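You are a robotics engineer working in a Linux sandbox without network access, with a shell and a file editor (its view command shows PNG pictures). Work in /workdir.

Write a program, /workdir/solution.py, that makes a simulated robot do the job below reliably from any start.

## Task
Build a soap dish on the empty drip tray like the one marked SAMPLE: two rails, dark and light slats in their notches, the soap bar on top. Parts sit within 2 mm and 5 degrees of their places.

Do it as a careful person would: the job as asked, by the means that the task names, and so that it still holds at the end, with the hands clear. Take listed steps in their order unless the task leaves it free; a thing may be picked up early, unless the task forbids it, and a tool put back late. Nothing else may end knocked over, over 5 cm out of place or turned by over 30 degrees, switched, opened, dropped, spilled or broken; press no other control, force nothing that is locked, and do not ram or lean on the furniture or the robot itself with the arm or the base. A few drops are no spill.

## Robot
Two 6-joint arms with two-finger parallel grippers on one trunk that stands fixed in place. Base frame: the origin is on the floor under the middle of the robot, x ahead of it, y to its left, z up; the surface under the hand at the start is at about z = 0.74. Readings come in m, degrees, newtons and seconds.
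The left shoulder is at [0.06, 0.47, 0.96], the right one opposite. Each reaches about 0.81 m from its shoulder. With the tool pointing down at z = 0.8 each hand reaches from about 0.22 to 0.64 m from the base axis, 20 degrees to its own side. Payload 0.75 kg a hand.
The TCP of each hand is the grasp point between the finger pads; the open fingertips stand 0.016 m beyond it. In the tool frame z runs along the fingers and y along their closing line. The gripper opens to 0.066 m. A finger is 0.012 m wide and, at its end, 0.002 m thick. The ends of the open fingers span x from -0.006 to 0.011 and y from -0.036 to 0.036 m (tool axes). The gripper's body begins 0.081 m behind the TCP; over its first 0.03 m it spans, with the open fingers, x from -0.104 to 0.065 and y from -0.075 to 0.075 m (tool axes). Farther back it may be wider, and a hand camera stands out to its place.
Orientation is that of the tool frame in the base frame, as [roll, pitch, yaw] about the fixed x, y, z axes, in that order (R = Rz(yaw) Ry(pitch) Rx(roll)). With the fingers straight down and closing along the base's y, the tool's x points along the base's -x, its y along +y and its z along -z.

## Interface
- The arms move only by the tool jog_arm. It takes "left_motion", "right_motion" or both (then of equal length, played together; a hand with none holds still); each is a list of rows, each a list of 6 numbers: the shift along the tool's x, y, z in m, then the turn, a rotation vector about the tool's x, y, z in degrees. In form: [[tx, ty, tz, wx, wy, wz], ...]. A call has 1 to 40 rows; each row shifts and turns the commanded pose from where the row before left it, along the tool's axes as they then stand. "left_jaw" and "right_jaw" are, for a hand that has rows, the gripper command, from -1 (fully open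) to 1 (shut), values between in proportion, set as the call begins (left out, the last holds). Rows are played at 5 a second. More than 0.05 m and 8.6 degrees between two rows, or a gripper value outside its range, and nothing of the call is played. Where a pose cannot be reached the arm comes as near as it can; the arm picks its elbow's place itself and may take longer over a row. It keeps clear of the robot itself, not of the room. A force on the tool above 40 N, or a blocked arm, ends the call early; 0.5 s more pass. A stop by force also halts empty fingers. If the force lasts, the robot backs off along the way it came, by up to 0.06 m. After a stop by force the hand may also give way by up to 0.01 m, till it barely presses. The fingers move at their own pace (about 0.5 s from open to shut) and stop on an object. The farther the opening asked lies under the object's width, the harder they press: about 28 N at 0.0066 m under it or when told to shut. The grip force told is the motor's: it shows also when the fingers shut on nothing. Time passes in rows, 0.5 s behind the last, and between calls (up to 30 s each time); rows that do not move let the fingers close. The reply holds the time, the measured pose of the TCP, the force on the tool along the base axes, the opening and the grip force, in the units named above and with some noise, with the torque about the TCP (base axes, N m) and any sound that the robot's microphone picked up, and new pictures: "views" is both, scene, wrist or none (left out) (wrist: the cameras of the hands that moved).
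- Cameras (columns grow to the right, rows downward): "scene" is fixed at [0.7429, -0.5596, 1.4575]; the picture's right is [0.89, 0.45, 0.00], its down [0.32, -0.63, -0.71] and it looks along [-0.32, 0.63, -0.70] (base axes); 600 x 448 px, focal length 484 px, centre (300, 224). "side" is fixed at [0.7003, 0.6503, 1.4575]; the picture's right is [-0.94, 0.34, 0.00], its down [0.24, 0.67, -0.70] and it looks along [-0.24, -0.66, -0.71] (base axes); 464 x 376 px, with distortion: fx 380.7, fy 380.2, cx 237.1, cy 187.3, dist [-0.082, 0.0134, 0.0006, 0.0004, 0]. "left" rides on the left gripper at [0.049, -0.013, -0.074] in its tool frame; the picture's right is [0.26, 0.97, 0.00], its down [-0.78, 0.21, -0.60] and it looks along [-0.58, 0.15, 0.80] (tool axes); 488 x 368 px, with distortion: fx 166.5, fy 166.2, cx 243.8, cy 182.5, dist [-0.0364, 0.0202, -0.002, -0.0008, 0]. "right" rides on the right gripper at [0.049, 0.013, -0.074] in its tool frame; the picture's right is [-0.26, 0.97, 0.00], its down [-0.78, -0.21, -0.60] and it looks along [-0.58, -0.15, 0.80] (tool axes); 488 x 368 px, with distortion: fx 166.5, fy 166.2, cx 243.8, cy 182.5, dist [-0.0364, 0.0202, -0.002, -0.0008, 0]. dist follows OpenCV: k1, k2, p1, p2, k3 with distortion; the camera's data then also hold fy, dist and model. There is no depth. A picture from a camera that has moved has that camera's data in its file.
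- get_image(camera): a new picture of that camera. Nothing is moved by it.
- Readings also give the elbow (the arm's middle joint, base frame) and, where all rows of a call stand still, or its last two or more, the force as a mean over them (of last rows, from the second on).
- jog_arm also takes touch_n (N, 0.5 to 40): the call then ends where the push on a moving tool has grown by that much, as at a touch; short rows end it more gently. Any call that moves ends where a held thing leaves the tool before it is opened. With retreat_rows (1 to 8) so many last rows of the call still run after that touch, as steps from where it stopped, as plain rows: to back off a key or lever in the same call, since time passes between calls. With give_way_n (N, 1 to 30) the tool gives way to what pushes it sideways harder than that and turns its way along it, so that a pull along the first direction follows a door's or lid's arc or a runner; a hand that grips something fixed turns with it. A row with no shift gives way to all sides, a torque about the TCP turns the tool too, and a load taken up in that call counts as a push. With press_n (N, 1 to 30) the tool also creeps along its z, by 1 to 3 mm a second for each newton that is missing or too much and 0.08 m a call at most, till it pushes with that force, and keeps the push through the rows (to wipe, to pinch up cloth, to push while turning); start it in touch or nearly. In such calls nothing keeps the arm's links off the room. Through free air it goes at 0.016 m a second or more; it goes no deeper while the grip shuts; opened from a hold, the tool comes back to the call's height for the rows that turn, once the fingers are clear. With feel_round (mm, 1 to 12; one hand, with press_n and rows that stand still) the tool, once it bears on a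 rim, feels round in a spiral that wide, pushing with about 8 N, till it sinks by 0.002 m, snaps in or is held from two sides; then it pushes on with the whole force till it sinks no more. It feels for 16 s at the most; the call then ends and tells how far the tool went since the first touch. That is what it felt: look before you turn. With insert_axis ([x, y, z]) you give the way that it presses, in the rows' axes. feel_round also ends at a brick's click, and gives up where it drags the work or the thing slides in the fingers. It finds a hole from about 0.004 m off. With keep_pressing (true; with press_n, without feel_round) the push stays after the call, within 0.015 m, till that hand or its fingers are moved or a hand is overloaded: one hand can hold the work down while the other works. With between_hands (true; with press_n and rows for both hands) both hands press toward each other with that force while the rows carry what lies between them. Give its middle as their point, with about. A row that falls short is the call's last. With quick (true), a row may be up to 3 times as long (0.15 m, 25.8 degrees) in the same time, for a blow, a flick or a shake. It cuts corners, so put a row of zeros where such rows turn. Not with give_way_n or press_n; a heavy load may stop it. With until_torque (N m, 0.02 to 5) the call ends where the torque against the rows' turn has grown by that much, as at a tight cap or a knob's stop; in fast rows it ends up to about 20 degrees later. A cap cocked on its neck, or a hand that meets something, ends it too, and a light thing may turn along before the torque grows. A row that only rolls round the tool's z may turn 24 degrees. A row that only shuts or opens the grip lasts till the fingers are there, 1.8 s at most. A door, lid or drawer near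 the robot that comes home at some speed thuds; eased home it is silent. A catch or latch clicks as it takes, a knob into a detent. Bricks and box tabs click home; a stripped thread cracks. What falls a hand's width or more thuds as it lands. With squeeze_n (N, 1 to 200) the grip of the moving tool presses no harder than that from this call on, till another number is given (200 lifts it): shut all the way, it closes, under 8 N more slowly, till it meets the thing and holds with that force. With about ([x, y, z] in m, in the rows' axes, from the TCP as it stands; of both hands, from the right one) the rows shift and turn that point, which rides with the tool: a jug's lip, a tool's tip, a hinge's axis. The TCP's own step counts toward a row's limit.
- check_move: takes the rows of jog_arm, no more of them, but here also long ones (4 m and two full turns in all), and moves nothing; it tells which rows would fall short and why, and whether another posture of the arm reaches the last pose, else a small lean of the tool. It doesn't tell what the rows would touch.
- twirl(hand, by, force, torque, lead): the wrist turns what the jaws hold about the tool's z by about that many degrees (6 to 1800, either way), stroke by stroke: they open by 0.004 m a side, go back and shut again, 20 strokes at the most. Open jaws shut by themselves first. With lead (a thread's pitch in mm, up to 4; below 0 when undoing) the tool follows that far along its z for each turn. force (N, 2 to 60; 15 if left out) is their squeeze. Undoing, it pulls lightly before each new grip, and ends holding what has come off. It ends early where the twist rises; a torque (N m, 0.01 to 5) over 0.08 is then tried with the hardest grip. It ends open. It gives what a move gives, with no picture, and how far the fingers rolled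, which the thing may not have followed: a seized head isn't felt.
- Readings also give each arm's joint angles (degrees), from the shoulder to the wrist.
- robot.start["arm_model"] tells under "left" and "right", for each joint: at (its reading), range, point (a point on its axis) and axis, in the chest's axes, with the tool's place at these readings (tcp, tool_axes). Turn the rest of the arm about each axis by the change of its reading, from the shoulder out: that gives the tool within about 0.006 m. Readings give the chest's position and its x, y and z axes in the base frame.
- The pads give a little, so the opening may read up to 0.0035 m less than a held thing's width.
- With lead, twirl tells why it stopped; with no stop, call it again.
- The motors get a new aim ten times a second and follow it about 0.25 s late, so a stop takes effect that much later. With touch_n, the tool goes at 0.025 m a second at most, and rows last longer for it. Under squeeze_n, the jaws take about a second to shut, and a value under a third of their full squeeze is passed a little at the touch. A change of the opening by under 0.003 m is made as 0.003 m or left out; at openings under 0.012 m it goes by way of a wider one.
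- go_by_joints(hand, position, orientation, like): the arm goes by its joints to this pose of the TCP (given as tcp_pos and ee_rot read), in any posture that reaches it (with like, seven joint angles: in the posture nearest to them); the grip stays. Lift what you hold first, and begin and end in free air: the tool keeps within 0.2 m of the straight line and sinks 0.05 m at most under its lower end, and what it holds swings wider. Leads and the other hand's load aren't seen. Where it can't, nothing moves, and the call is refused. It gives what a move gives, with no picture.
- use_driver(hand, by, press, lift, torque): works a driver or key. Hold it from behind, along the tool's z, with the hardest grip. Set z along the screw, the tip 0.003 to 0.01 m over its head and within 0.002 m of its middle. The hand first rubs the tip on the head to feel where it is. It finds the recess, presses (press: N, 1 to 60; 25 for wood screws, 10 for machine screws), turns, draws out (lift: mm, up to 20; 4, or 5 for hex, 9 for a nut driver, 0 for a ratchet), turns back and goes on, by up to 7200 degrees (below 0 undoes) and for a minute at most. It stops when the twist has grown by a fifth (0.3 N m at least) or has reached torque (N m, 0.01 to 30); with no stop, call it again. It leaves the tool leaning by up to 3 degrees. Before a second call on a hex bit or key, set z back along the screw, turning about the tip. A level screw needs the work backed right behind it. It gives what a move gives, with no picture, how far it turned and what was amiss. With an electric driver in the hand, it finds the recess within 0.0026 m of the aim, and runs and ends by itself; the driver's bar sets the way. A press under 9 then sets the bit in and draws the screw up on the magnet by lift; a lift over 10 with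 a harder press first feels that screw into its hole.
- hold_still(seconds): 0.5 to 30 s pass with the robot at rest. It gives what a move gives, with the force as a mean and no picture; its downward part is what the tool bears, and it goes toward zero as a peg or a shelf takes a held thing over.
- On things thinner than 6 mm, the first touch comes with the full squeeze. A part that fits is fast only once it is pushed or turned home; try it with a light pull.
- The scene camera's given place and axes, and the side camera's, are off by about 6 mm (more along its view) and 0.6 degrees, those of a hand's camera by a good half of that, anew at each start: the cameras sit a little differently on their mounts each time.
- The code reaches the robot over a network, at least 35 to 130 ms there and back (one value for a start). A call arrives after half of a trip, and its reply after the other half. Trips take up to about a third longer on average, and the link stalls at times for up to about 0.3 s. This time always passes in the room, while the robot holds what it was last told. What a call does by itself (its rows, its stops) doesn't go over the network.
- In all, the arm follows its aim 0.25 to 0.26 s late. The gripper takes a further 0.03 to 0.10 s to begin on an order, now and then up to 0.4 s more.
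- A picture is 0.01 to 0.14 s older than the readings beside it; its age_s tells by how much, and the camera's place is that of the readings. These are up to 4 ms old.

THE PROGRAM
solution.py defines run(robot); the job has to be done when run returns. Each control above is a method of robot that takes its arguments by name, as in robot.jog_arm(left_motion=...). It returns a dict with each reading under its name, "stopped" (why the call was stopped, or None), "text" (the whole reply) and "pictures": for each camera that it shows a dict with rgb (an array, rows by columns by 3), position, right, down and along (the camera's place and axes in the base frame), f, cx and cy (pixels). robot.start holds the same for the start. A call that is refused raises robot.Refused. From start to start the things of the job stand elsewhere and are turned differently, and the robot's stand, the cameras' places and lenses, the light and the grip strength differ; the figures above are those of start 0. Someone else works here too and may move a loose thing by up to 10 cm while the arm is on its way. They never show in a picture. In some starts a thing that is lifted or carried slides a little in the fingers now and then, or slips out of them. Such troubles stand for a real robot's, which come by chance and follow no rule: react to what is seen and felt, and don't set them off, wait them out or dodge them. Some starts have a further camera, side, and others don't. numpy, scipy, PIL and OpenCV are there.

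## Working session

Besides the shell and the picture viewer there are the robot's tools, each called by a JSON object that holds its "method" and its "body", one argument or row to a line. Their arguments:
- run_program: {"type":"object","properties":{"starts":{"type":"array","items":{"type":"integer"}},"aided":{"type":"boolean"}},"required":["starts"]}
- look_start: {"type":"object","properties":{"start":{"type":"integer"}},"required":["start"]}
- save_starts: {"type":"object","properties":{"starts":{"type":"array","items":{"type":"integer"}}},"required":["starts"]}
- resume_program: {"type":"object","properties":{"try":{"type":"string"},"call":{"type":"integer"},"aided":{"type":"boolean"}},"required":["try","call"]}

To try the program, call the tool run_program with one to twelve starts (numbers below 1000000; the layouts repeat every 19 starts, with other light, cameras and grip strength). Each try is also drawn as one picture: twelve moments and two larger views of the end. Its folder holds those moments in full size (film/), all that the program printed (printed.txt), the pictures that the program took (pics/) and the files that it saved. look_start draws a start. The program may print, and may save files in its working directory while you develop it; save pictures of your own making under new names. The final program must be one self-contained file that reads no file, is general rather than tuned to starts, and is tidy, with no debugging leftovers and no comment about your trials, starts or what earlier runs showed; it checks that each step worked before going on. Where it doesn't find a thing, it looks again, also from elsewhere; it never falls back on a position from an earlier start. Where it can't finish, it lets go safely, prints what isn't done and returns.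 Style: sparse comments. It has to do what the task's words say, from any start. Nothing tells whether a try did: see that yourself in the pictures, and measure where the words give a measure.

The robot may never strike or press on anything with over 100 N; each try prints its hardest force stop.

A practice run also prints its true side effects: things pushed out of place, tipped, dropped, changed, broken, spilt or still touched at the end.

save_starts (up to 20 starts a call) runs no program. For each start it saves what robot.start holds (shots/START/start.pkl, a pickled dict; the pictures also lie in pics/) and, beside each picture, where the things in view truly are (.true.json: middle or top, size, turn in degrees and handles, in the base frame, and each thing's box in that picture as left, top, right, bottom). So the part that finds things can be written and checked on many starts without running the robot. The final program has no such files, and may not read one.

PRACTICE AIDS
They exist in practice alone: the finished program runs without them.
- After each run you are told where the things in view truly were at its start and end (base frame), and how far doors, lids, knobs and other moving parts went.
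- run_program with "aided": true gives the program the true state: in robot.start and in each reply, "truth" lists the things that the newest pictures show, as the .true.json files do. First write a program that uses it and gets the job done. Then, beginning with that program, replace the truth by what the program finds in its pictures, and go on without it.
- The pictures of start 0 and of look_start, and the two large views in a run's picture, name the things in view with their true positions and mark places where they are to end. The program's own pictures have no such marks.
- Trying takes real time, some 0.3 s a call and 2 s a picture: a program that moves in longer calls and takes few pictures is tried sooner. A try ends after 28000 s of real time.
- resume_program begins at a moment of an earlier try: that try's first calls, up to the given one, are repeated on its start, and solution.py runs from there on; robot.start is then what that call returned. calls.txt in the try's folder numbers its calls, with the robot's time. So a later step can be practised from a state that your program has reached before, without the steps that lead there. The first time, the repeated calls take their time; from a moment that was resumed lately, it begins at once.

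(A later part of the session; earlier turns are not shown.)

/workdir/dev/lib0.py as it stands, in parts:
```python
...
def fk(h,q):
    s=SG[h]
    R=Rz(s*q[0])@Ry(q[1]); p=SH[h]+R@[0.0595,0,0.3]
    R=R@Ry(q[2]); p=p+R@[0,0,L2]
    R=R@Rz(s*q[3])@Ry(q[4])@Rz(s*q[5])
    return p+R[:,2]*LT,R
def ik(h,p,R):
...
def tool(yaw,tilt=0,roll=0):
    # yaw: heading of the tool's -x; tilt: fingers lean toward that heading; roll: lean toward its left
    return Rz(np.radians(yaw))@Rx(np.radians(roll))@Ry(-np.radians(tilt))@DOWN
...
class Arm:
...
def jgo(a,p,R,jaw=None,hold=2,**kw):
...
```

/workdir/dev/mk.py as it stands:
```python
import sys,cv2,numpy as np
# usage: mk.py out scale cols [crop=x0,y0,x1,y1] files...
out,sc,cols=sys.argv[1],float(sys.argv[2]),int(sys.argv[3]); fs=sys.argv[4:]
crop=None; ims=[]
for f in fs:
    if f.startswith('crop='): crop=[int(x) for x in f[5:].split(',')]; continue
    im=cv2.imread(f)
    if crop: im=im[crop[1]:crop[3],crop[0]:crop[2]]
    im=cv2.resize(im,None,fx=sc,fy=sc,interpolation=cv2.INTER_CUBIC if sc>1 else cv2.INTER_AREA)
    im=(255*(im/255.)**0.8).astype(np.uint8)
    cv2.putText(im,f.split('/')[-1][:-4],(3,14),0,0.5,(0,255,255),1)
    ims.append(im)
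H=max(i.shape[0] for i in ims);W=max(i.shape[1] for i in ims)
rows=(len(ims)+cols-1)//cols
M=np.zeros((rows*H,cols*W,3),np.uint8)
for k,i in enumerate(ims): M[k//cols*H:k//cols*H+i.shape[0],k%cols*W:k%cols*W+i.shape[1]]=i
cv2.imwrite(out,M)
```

View /workdir/dev/z.png

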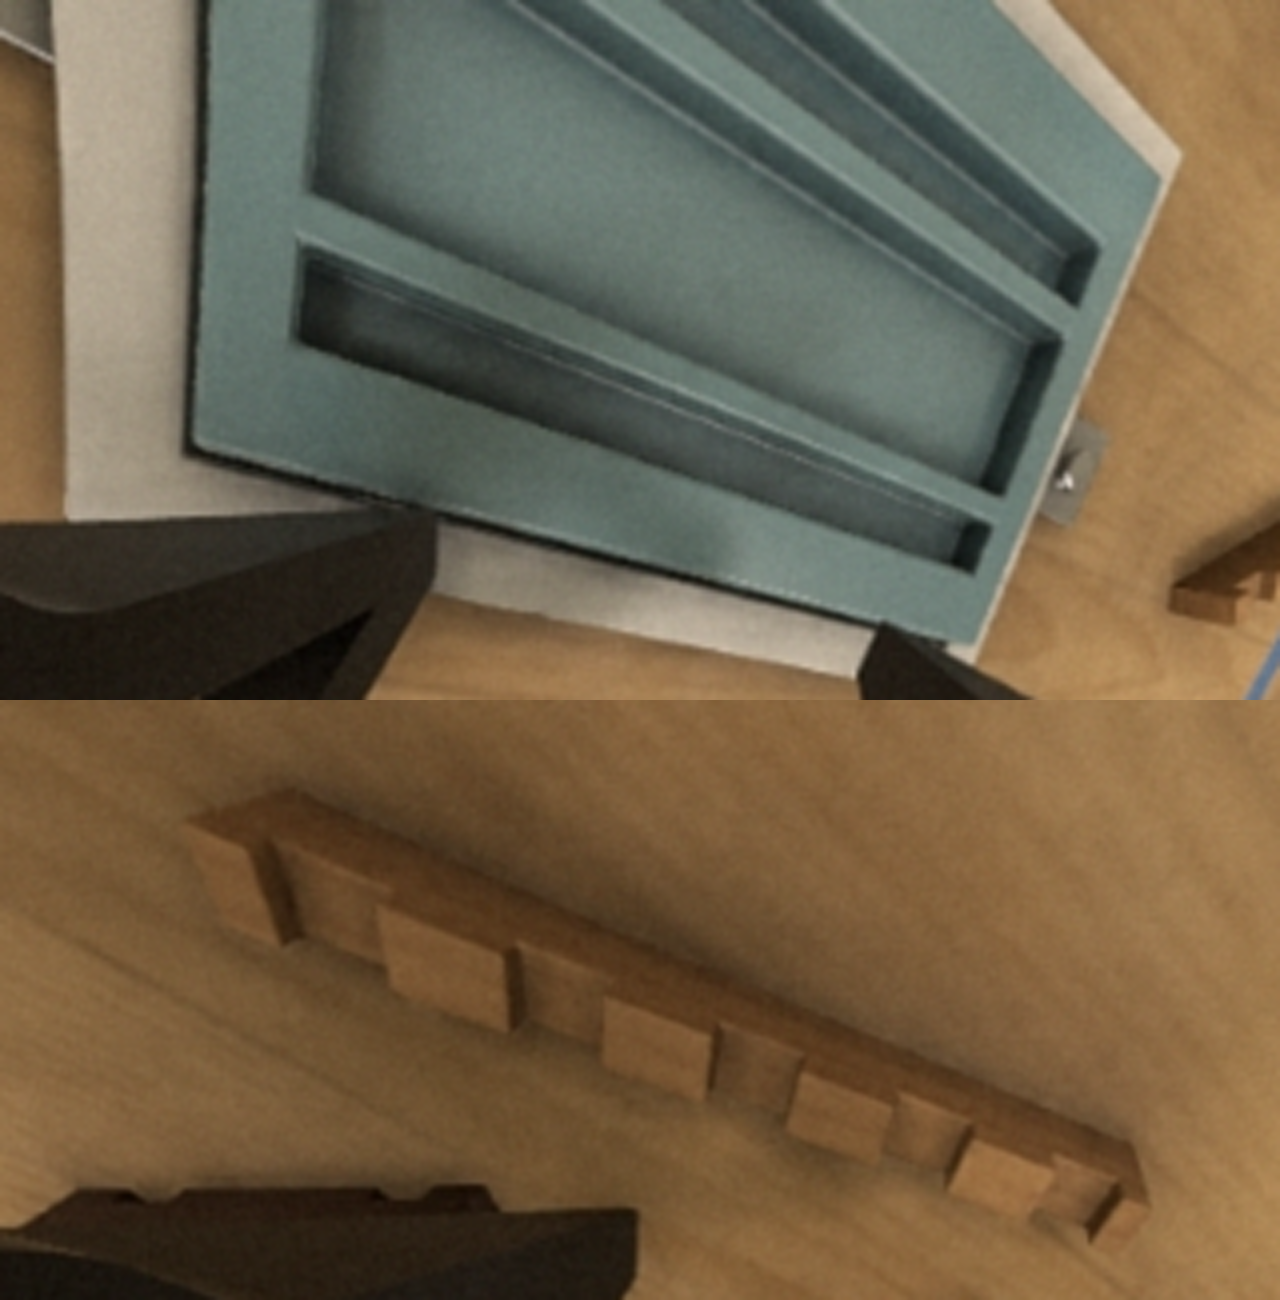

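```bash
cd /workdir; cat > dev/vis0.py <<'E'
import numpy as np, cv2, json
from scipy.spatial.transform import Rotation as Ro
def H(R=np.eye(3),p=(0,0,0)):
    T=np.eye(4);T[:3,:3]=R;T[:3,3]=p;return T
def inv(T): return H(T[:3,:3].T,-T[:3,:3].T@T[:3,3])
def tf(T,P): return P@T[:3,:3].T+T[:3,3]
def ex(v): return H(cv2.Rodrigues(np.array(v[3:6],float))[0],v[:3])
def lg(T): return np.r_[T[:3,3],cv2.Rodrigues(T[:3,:3])[0].ravel()]
def flat(x,y,yaw,z=0.74): return H(cv2.Rodrigues(np.array([0,0,yaw],float))[0],(x,y,z))
class View:
    def __init__(s,pic):
        u,_,v=np.linalg.svd(np.array([pic['right'],pic['down'],pic['along']]).T)
        s.T=H(u@v,pic['position']); s.rgb=pic['rgb']
        s.f=np.array([pic['f'],pic.get('fy',pic['f'])]); s.c=np.array([pic['cx'],pic['cy']]); s.k=np.array(pic.get('dist',np.zeros(5)),float)
        s.img=np.sqrt(s.rgb.astype(np.float32))*16
    def px(s,P):
        x=P[...,0]/P[...,2];y=P[...,1]/P[...,2];r=x*x+y*y;k=s.k
        g=1+r*(k[0]+r*(k[1]+r*k[4]))
        return np.stack([x*g+2*k[2]*x*y+k[3]*(r+2*x*x),y*g+k[2]*(r+2*y*y)+2*k[3]*x*y],-1)*s.f+s.c
    def ray(s,uv):
        K=np.array([[s.f[0],0,s.c[0]],[0,s.f[1],s.c[1]],[0,0,1]])
        p=cv2.undistortPointsIter(np.array(uv,float).reshape(-1,1,2),K,s.k,None,None,(3,30,1e-9))[:,0]
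        return np.c_[p,np.ones(len(p))]
def load(path):
    pic=json.load(open(path+'.json')); pic['rgb']=cv2.imread(path+'.png')[...,::-1].copy(); return View(pic)
class Shape:
    def __init__(s,solid,holes=()):
        al=np.array([solid,*holes],float); g=[np.unique(np.clip(al[:,:,a],*al[0,:,a])) for a in range(3)]
        m=np.stack(np.meshgrid(*[(x[1:]+x[:-1])/2 for x in g],indexing='ij'),-1)
        occ=np.ones(m.shape[:3],bool)
        for lo,hi in al[1:]: occ&=~((m>lo)&(m<hi)).all(-1)
        s.boxes=np.array([[[g[a][i[a]] for a in range(3)],[g[a][i[a]+1] for a in range(3)]] for i in np.argwhere(occ)])
        o=np.pad(occ,1); E=[];kind=[]
        for a in range(3):
            b,c=(a+1)%3,(a+2)%3; t=o.transpose(a,b,c)
            for j in range(len(g[b])):
                for k in range(len(g[c])):
                    pat=t[:,j:j+2,k:k+2].reshape(-1,4); code=pat@[1,2,4,8]*(pat.sum(1)%2)
                    cuts=np.flatnonzero(np.diff(code))
                    for i0,i1 in zip(cuts[:-1],cuts[1:]):
                        if code[i1]:
                            e=np.zeros((2,3));e[:,a]=g[a][i0],g[a][i1];e[:,b]=g[b][j];e[:,c]=g[c][k];E.append(e);kind.append(pat[i1].sum())
        s.edges=np.array(E); s.convex=np.array(kind)==1
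def hidden(P,eye,boxes):
    d=eye-P; d=d/np.linalg.norm(d,axis=1,keepdims=True); d=np.where(abs(d)<1e-9,1e-9,d)
    t=(boxes[None]-P[:,None,None])/d[:,None,None]
    t0=t.min(2).max(2); t1=t.max(2).min(2)
    return (t1>np.maximum(t0,0)+2e-5).any(1)
def samples(v,sh,T,step=6,occ=(),mask=None):
    # T: object -> camera
    Ec=tf(T,sh.edges); ei=[];fr=[]
    for i,e in enumerate(Ec):
        if e[:,2].min()<0.01: continue
        L=np.linalg.norm(np.diff(e[:,:2]/e[:,2:],axis=0))*v.f[0]
        n=int(min(L/step,60))
        if n==0 and L>4: n=1
        u=(np.arange(n)+.5)/max(n,1); fr+=list(u*e[0,2]/(u*e[0,2]+(1-u)*e[1,2])); ei+=[i]*n
    ei=np.array(ei);fr=np.array(fr)
    P=sh.edges[ei,0]+fr[:,None]*(sh.edges[ei,1]-sh.edges[ei,0])
    good=~hidden(P,inv(T)[:3,3],sh.boxes)
    for s2,T2 in occ: good&=~hidden(tf(inv(T2)@T,P),inv(T2)[:3,3],s2.boxes)
    uv=v.px(tf(T,P)); h,w=v.img.shape[:2]
    good&=(uv[:,0]>4)&(uv[:,0]<w-5)&(uv[:,1]>4)&(uv[:,1]<h-5)
    if mask is not None:
        i=np.clip(uv.round().astype(int),0,[w-1,h-1]); good&=~mask[i[:,1],i[:,0]]
    return ei[good],fr[good]
def pts(sh,ei,fr): return sh.edges[ei,0]+fr[:,None]*(sh.edges[ei,1]-sh.edges[ei,0])
def measure(v,uv,tan,R,sig):
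    n=tan[:,::-1]*[-1,1]; s=np.arange(-R-1,R+1.01,0.5); a=np.arange(-2,2.1,1.0)
    G=(uv[:,None,None]+s[None,:,None,None]*n[:,None,None]+a[None,None,:,None]*tan[:,None,None]).astype(np.float32)
    pr=cv2.remap(v.img,G.reshape(len(uv),-1,2),None,cv2.INTER_CUBIC,borderMode=cv2.BORDER_REPLICATE).reshape(len(uv),len(s),len(a),3).mean(2)
    g=np.linalg.norm(pr[:,2:]-pr[:,:-2],axis=2); s=s[1:-1]
    pk=(g[:,1:-1]>=g[:,:-2])&(g[:,1:-1]>g[:,2:])
    sc=pk*np.minimum(g[:,1:-1],25)*np.exp(-s[1:-1]**2/(2*sig**2))
    k=sc.argmax(1)+1; i=np.arange(len(uv)); l,c,r=g[i,k-1],g[i,k],g[i,k+1]
    d=s[k]+0.25*(l-r)/np.minimum(l-2*c+r,-1e-6)
    return n,d,np.where(sc.max(1)>0,c,0)
def draw(v,items,sc=3,box=None):
    im=cv2.resize(v.rgb[...,::-1],None,fx=sc,fy=sc,interpolation=cv2.INTER_CUBIC).copy()
    for sh,T,occ in items:
        ei,fr=samples(v,sh,T,2,occ)
        for u in v.px(tf(T,pts(sh,ei,fr))): cv2.circle(im,tuple(((u+.5)*sc-.5).round().astype(int)),0 if sc<3 else 1,(0,0,255),-1)
    return im if box is None else im[box[1]*sc:box[3]*sc,box[0]*sc:box[2]*sc]
E
cat > dev/geo.py <<'E'
import sys; sys.path.insert(0,'dev')
from vis0 import *
from scipy.optimize import least_squares
np.set_printoptions(precision=2,suppress=True,linewidth=170)
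def tray(p):
    gl,gi,go,gz,rl,rw,rz=p
    return Shape([[-.074,-.048,0],[.074,.048,.016]],[[[-gl,gi,gz],[gl,go,1]],[[-gl,-go,gz],[gl,-gi,1]],[[-gl,-rw,rz],[gl,rw,1]]])
def frame(p):
    a,b,h,c,d=p
    return Shape([[-a,-b,0],[a,b,h]],[[[-c,-d,-1],[c,d,1]]])
def rail(p):
    pit,w,z=p
    return Shape([[-.064,-.005,0],[.064,.005,.02]],[[[k*pit-w/2,-1,z],[k*pit+w/2,1,1]] for k in range(-2,3)])
def slat(p):
    c,w,z=p
    return Shape([[-.044,-.0055,0],[.044,.0055,.018]],[[[k*c-w/2,-1,-1],[k*c+w/2,1,z]] for k in (-1,1)])
def pnp(v,P,uv,T0):
    r=least_squares(lambda x:np.r_[(v.px(tf(ex(x)@T0,np.array(P)))-uv).ravel(),x[:3]*100,x[3:]*10],np.zeros(6)); return ex(r.x)@T0
def fitgeo(mk,p0,vs,Ts,occ=None,sched=(4,3,2,2,1.5,1.2,1,1,1)):
    p=np.array(p0,float)
    for it,sig in enumerate(sched):
        shs=mk(p); obs=[]
        for j,(v,T) in enumerate(zip(vs,Ts)):
            m=cv2.dilate(cv2.morphologyEx((v.rgb.max(2)<45).astype(np.uint8),cv2.MORPH_OPEN,np.ones((13,13))),np.ones((15,15)))>0
            for k,sh in enumerate(shs):
                ei,fr=samples(v,sh,T,5,[(s,T) for s in shs if s is not sh],m)
                uv=v.px(tf(T,pts(sh,ei,fr))); t=v.px(tf(T,pts(sh,ei,fr+1e-3)))-uv; t/=np.linalg.norm(t,axis=1,keepdims=True)
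                n,d,g=measure(v,uv,t,int(2*sig+1),sig)
                obs.append((j,k,ei,fr,uv+n*d[:,None],n,np.clip(g/12,0,1)))
        def res(x):
            shs=mk(p+x[:len(p)]*1e-3); out=[x[:len(p)]*(3 if it<3 else 0.1)]
            for j,k,ei,fr,u,n,w in obs:
                T=Ts[j]@ex(x[len(p)+6*j:][:6]*1e-3); out.append(w*((vs[j].px(tf(T,pts(shs[k],ei,fr)))-u)*n).sum(1))
            return np.concatenate(out)
        r=least_squares(res,np.zeros(len(p)+6*len(vs)),loss='cauchy',f_scale=sig*.4,max_nfev=10)
        Ts=[T@ex(r.x[len(p)+6*j:][:6]*1e-3) for j,T in enumerate(Ts)]; p=p+r.x[:len(p)]*1e-3
    print('params mm',p*1e3,'med res',np.median(abs(r.fun)))
    return p,Ts
if __name__=='__main__':
    P='runs/003_start0/pics/'
    vs=[load(P+n) for n in ('001_left','002_left','006_left')]+[load('runs/002_start0/pics/028_left')]
    W=flat(.588,.03,-np.pi/2)
    ims=[draw(v,[(tray([.065,.018,.03,.006,0,.012,.006]),inv(v.T)@W,())],1) for v in vs]
    cv2.imwrite('dev/z.png',np.vstack([np.hstack(ims[:2]),np.hstack(ims[2:])]))
E
python3 dev/geo.py
```

```text
(no output)
```

View /workdir/dev/z.png

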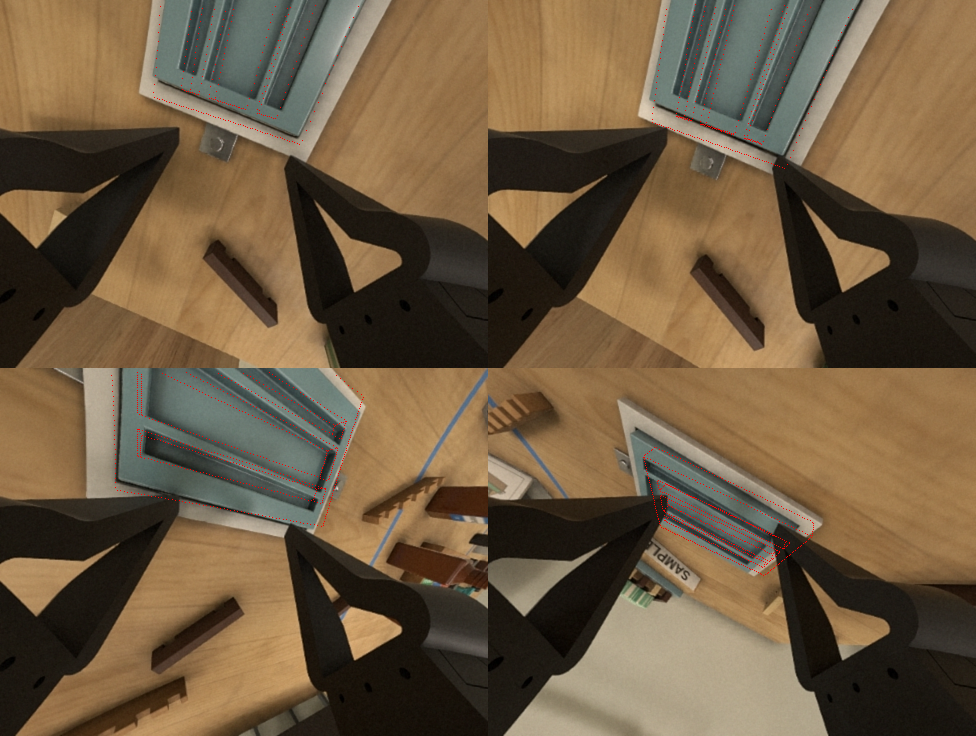

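```bash
cd /workdir; cat > dev/geo2.py <<'E'
import sys; sys.path.insert(0,'dev')
from geo import *
P='runs/003_start0/pics/'
v=load(P+'006_left'); W=flat(.588,.03,-np.pi/2)
z=lambda a,o:(np.array(a,float)+.5)/4-.5+o
T=pnp(v,[[-.074,-.048,.016],[.074,-.048,.016],[.074,.048,.016]],z([(195,440),(975,643),(1162,178)],(70,0)),inv(v.T)@W)
def bp(v,T,uv,zz,ax=2):
    C=inv(T); d=v.ray(uv)@C[:3,:3].T; return (C[:3,3]+d*((zz-C[ax,3])/d[:,ax])[:,None])*1e3
print(bp(v,T,z([(296,343),(300,240),(993,522),(975,575),(308,190),(1002,493),(1063,338),(1078,308),(1102,245)],(70,0)),.016))
print(bp(v,T,z([(65,520),(1183,155)],(70,0)),.008))
def search(v,shs,T,n=4000):
    m=cv2.dilate(cv2.morphologyEx((v.rgb.max(2)<45).astype(np.uint8),cv2.MORPH_OPEN,np.ones((13,13))),np.ones((15,15)))>0
    rng=np.random.default_rng(0)
    for bl,sp in ((2.5,1),(2,.5),(1.5,.3),(1,.15)):
        im=cv2.GaussianBlur(v.img,(0,0),bl); gx=cv2.Sobel(im,-1,1,0)/8; gy=cv2.Sobel(im,-1,0,1)/8
        Pp=[];Pq=[]
        for sh in shs:
            ei,fr=samples(v,sh,T,8,[(s,T) for s in shs if s is not sh],m); Pp.append(pts(sh,ei,fr)); Pq.append(pts(sh,ei,fr+1e-3))
        Pp=np.vstack(Pp);Pq=np.vstack(Pq); t=v.px(tf(T,Pq))-v.px(tf(T,Pp)); t/=np.linalg.norm(t,axis=1,keepdims=True)
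        best=-1
        for k in range(n):
            Tk=ex(rng.normal(size=6)*sp*[.003,.003,.003,.025,.025,.025]*rng.choice([1,.3]))@T
            i=np.clip(v.px(tf(Tk,Pp)).round().astype(int),0,[487,367])
            s=np.minimum(np.linalg.norm(-gx[i[:,1],i[:,0]]*t[:,1:]+gy[i[:,1],i[:,0]]*t[:,:1],axis=1),15/bl).sum()
            if s>best: best=s;Tb=Tk
            if k%500==499: T=Tb
    return T
vs=[load(P+n) for n in ('001_left','002_left','006_left')]+[load('runs/002_start0/pics/028_left')]
p0=[.065,.019,.031,.008,0,.014,.008,.085,.059,.008,.075,.049]
mk=lambda p:[tray(p[:7]),frame(p[7:])]
Ts=[search(v,mk(p0),inv(v.T)@W) for v in vs]
p,Ts=fitgeo(mk,p0,vs,Ts,sched=(2,2,1.5,1.2,1,1,1))
for v,T in zip(vs,Ts): print('cam err',lg(inv(v.T)@W@inv(T))*[1e3,1e3,1e3,57.3,57.3,57.3])
a,b=mk(p)
ims=[draw(v,[(a,T,[(b,T)]),(b,T,[(a,T)])],2,(70,0,400,220)) for v,T in zip(vs,Ts)]
cv2.imwrite('dev/z.png',np.vstack([np.hstack(ims[:2]),np.hstack(ims[2:])]))
E
python3 dev/geo2.py
```

```text
[[-64.41 -33.17  16.  ]
 [-65.03 -21.78  16.  ]
 [ 64.88 -21.58  16.  ]
 [ 65.54 -33.12  16.  ]
 [-64.69 -16.32  16.  ]
 [ 64.29 -15.54  16.  ]
 [ 64.82  15.57  16.  ]
 [ 65.76  21.5   16.  ]
 [ 65.64  32.72  16.  ]]
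[[-88.57 -62.79   8.  ]
 [ 87.18  60.03   8.  ]]
params mm [64.65 19.13 31.03  4.98 -0.   14.24 10.11 85.4  60.42  6.2  73.81 47.35] med res 0.16843818750176587
cam err [-6.11  6.28  2.45  0.71  5.18 -3.24]
cam err [-14.68   8.92   0.53  -0.22   8.01  -2.73]
cam err [-2.84 -0.8  -5.02 -0.48  3.53 -4.26]
cam err [ 4.54  4.91 -3.01 -1.08  2.19 -4.72]
```

View /workdir/dev/z.png

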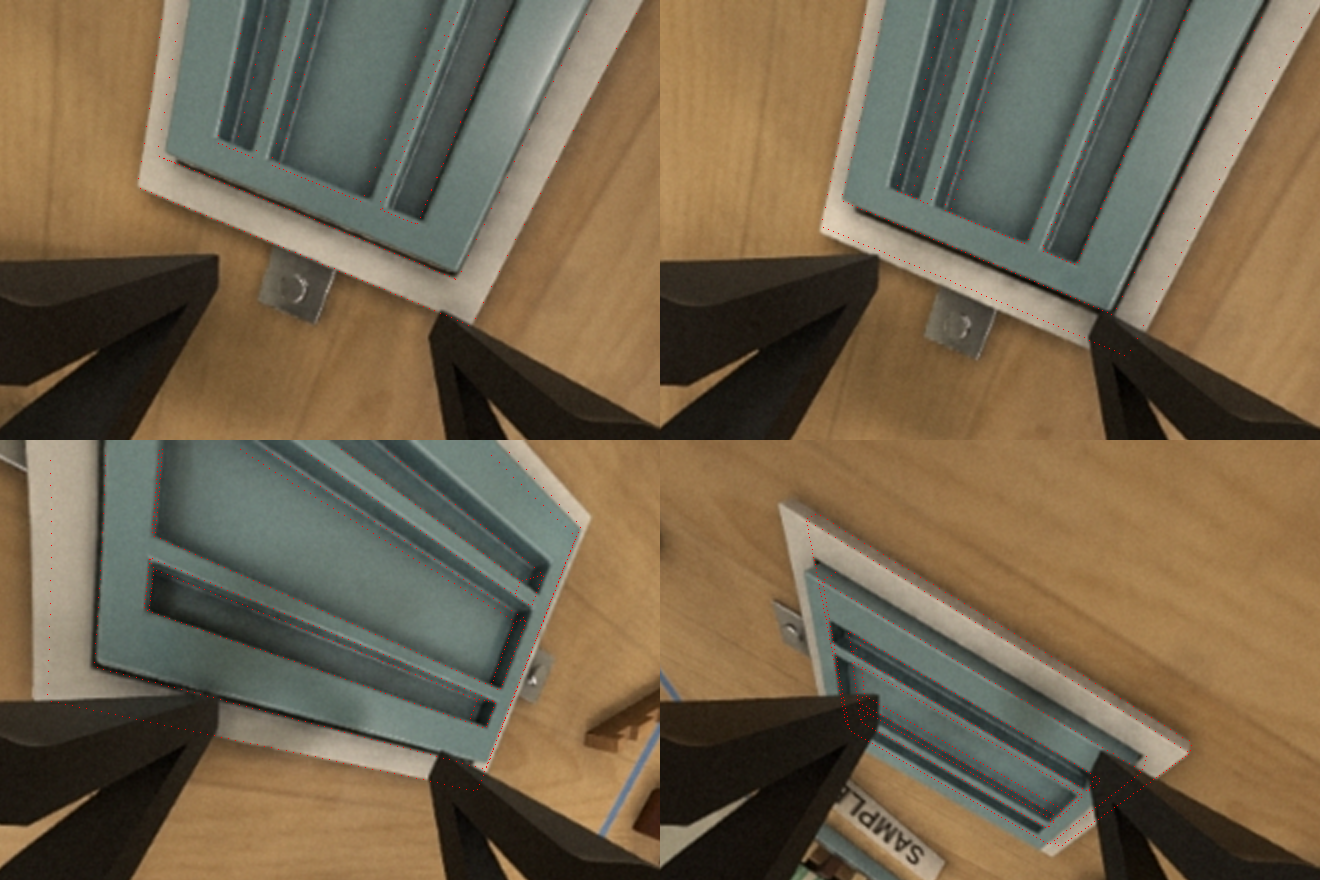

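```bash
cd /workdir; sed -i 's/^p0=.*/p0=[.065,.0215,.033,.006,0,.0157,.007,.088,.062,.008,.075,.049]/' dev/geo2.py; python3 dev/geo2.py | tail -5; cat > dev/geo3.py <<'E'
import sys; sys.path.insert(0,'dev')
from geo import *
src=open('dev/geo2.py').read(); exec(src[src.index('def search'):src.index('vs=[')])
P='runs/003_start0/pics/'
vs=[load(P+n) for n in ('017_left','019_left','020_left')]
W=flat(.331,.098,np.radians(-72))
mk=lambda p:[rail(p)]; p0=[.026,.0125,.015]
Ts=[search(v,mk(p0),inv(v.T)@W,6000) for v in vs]
p,Ts=fitgeo(mk,p0,vs,Ts,sched=(2,2,1.5,1.2,1,1,1))
for v,T in zip(vs,Ts): print('cam err',lg(inv(v.T)@W@inv(T))*[1e3,1e3,1e3,57.3,57.3,57.3])
ims=[draw(v,[(mk(p)[0],T,[])],2,(60,0,350,150)) for v,T in zip(vs,Ts)]
vs=[load(P+n) for n in ('010_left','020_left','015_left')]
Ws=[flat(.687,.174,np.radians(15)),flat(.425,.038,np.radians(-49)),flat(.526,.232,np.radians(-30))]
mk=lambda p:[slat(p)]; p0=[.027,.0125,.004]
Ts=[search(v,mk(p0),inv(v.T)@W,6000) for v,W in zip(vs,Ws)]
p,Ts=fitgeo(mk,p0,vs,Ts,sched=(2,2,1.5,1.2,1,1,1))
ims2=[draw(v,[(mk(p)[0],T,[])],2,b) for v,T,b in zip(vs,Ts,[(120,0,410,150),(0,30,290,180),(60,30,350,180)])]
cv2.imwrite('dev/z.png',np.vstack([np.hstack(ims),np.hstack(ims2)]))
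E
python3 dev/geo3.py
```

```text
params mm [64.86 21.33 32.7   6.79  0.   16.27  8.15 88.   61.91  6.73 74.39 48.58] med res 0.14432270841885514
cam err [-7.86 10.22  0.25  1.24  5.68 -3.17]
cam err [-5.64 11.66  1.82  1.17  4.55 -3.87]
cam err [-6.55 -2.23 -4.37 -1.81  4.55 -3.97]
cam err [ 1.35  9.71 -9.38  0.1   3.   -4.59]
params mm [26.18 12.05 14.66] med res 0.1499348620017841
cam err [ 1.96 12.91 -0.03  3.86  3.51 -3.86]
cam err [ 3.76 11.09  3.83  3.07  5.31 -2.91]
cam err [ 4.92 10.37  7.22  2.93  6.24 -1.76]
params mm [27.52 12.26  5.54] med res 0.10786954223575648
```

View /workdir/dev/z.png

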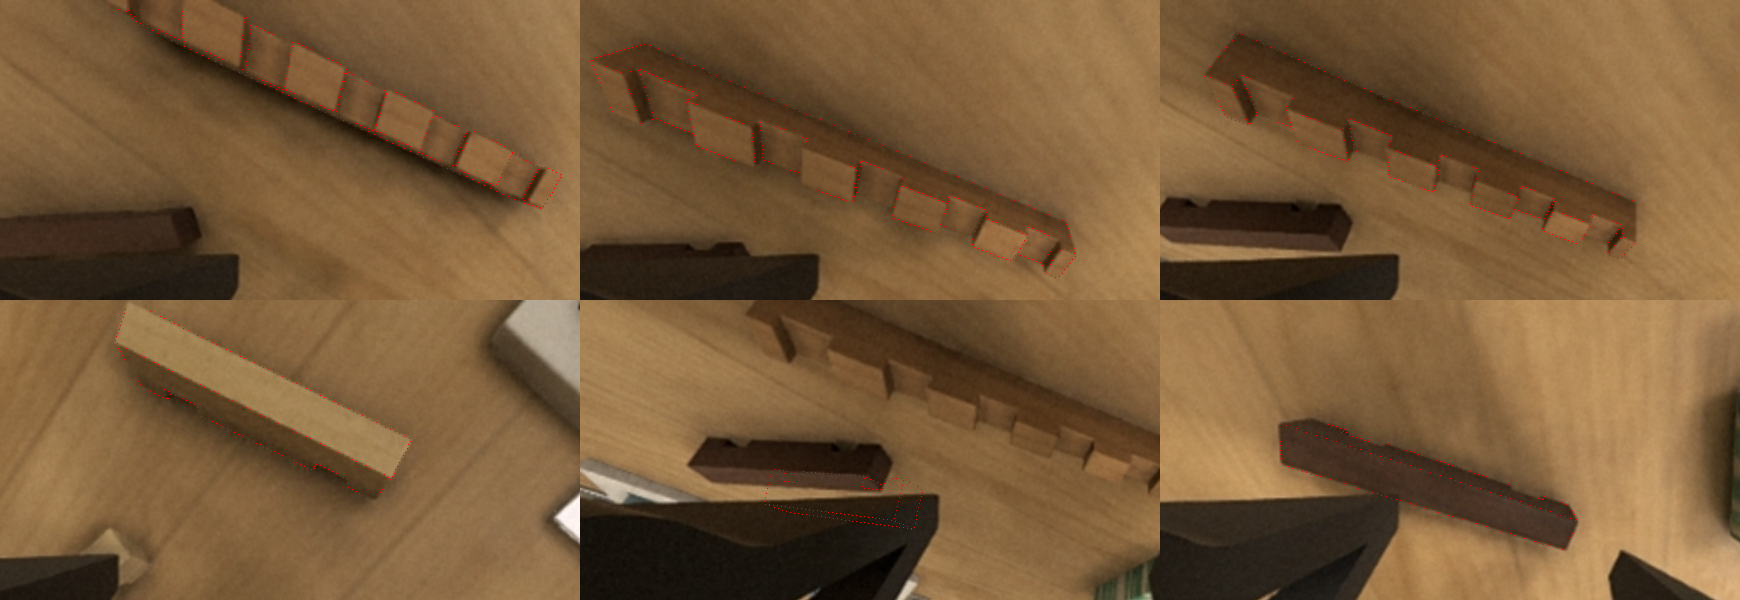

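```bash
cd /workdir
cat > dev/e3.py <<'E'
def run(robot):
    a=Arm(robot,'left'); b=Arm(robot,'right'); log=[]
    jgo(b,[0.30,-0.40,1.0],tool(0))
    R=tool(180,-35)
    print(np.degrees(ik('left',np.array([0.53,0.05,0.81]),R)))
    jgo(a,[0.45,0.15,0.92],R)
    jgo(a,[0.53,0.05,0.81],R,views='both')
    def rec(tag):
        log.append(dict(tag=tag,cmd=ik('left',a.p,a.R),**{k:v for k,v in a.r.items() if k!='text'}))
    rec('start')
    for j,d in ((0,.08),(3,.3),(4,.25),(5,.3),(2,.2),(1,.3)):
        for s in [-1]*7+[1]*9 if j==1 else [1]*6+[-1]*10:
            q=ik('left',a.p,a.R); q[j]+=np.radians(s*d)
            a.go(*fk('left',q),hold=1,views='wrist'); rec(j)
    pickle.dump(log,open('log.pkl','wb'))
E
cat dev/lib0.py dev/e3.py > solution.py; python3 - <<'E'
import pickle,numpy as np,cv2
ims=[]
for s in range(8):
    d=pickle.load(open(f'shots/{s}/start.pkl','rb'))
    ims.append(np.hstack([d['pictures'][h]['rgb'][90:200,140:350,::-1] for h in ('left','right')]))
    print(s,[ (d['pictures'][h]['cx'],d['pictures'][h]['cy'],d['pictures'][h]['f'],d['pictures'][h]['dist'][0]) for h in ('left','right')])
cv2.imwrite('dev/z.png',cv2.resize(np.vstack([np.hstack(ims[k:k+2]) for k in range(0,8,2)]),None,fx=1.5,fy=1.5))
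E
```

```text
0 [(243.8, 182.5, 166.5, np.float64(-0.0364)), (243.8, 182.5, 166.5, np.float64(-0.0364))]
1 [(243.8, 182.5, 166.5, np.float64(-0.0364)), (243.8, 182.5, 166.5, np.float64(-0.0364))]
2 [(243.8, 182.5, 166.5, np.float64(-0.0364)), (243.8, 182.5, 166.5, np.float64(-0.0364))]
3 [(243.8, 182.5, 166.5, np.float64(-0.0364)), (243.8, 182.5, 166.5, np.float64(-0.0364))]
4 [(243.8, 182.5, 166.5, np.float64(-0.0364)), (243.8, 182.5, 166.5, np.float64(-0.0364))]
5 [(243.8, 182.5, 166.5, np.float64(-0.0364)), (243.8, 182.5, 166.5, np.float64(-0.0364))]
6 [(243.8, 182.5, 166.5, np.float64(-0.0364)), (243.8, 182.5, 166.5, np.float64(-0.0364))]
7 [(243.8, 182.5, 166.5, np.float64(-0.0364)), (243.8, 182.5, 166.5, np.float64(-0.0364))]
```

{"method": "run_program", "body": {
  "starts": [0]
}}

```text
start 0: the program ran to its end; ended at 116 s after 100 calls; force stops 0; side effects: none; picture: runs/004_start0/film.png
truly, at the start (base frame, m): notched rail middle [0.331, 0.098, 0.75], turned -72.0 degrees; notched rail middle [0.608, -0.191, 0.75], turned -53.0 degrees; dark slat middle [0.439, -0.175, 0.749], turned -52.0 degrees; light slat middle [0.7, 0.274, 0.749], turned -101.0 degrees; dark slat middle [0.425, 0.038, 0.749], turned -49.0 degrees; light slat middle [0.687, 0.174, 0.749], turned 15.0 degrees; dark slat middle [0.526, 0.232, 0.749], turned -30.0 degrees; spearmint soap bar middle [0.388, 0.244, 0.752], turned 6.0 degrees; rosemary scent bottle middle [0.448, -0.305, 0.788], turned -87.0 degrees; spearmint scent bottle middle [0.538, -0.285, 0.788], turned -86.0 degrees; drip tray middle [0.588, 0.03, 0.748], turned -90.0 degrees; eucalyptus scent bottle middle [0.633, -0.315, 0.788], turned -96.0 degrees
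truly, at the end (base frame, m): notched rail middle [0.331, 0.098, 0.75], turned -72.0 degrees; notched rail middle [0.608, -0.191, 0.75], turned -53.0 degrees; dark slat middle [0.439, -0.175, 0.749], turned -52.0 degrees; light slat middle [0.7, 0.274, 0.749], turned -101.0 degrees; dark slat middle [0.425, 0.038, 0.749], turned -49.0 degrees; light slat middle [0.687, 0.174, 0.749], turned 15.0 degrees; dark slat middle [0.526, 0.232, 0.749], turned -30.0 degrees; spearmint soap bar middle [0.388, 0.244, 0.752], turned 6.0 degrees; drip tray middle [0.588, 0.03, 0.748], turned -90.0 degrees; sample soap dish middle [0.791, -0.044, 0.786], turned -121.0 degrees; rosemary scent bottle middle [0.448, -0.305, 0.788], turned -87.0 degrees; spearmint scent bottle middle [0.538, -0.285, 0.788], turned -86.0 degrees; eucalyptus scent bottle middle [0.633, -0.315, 0.788], turned -96.0 degrees
[  49.7625   52.8998   60.6451  -35.9866   48.1728 -110.0901]
```

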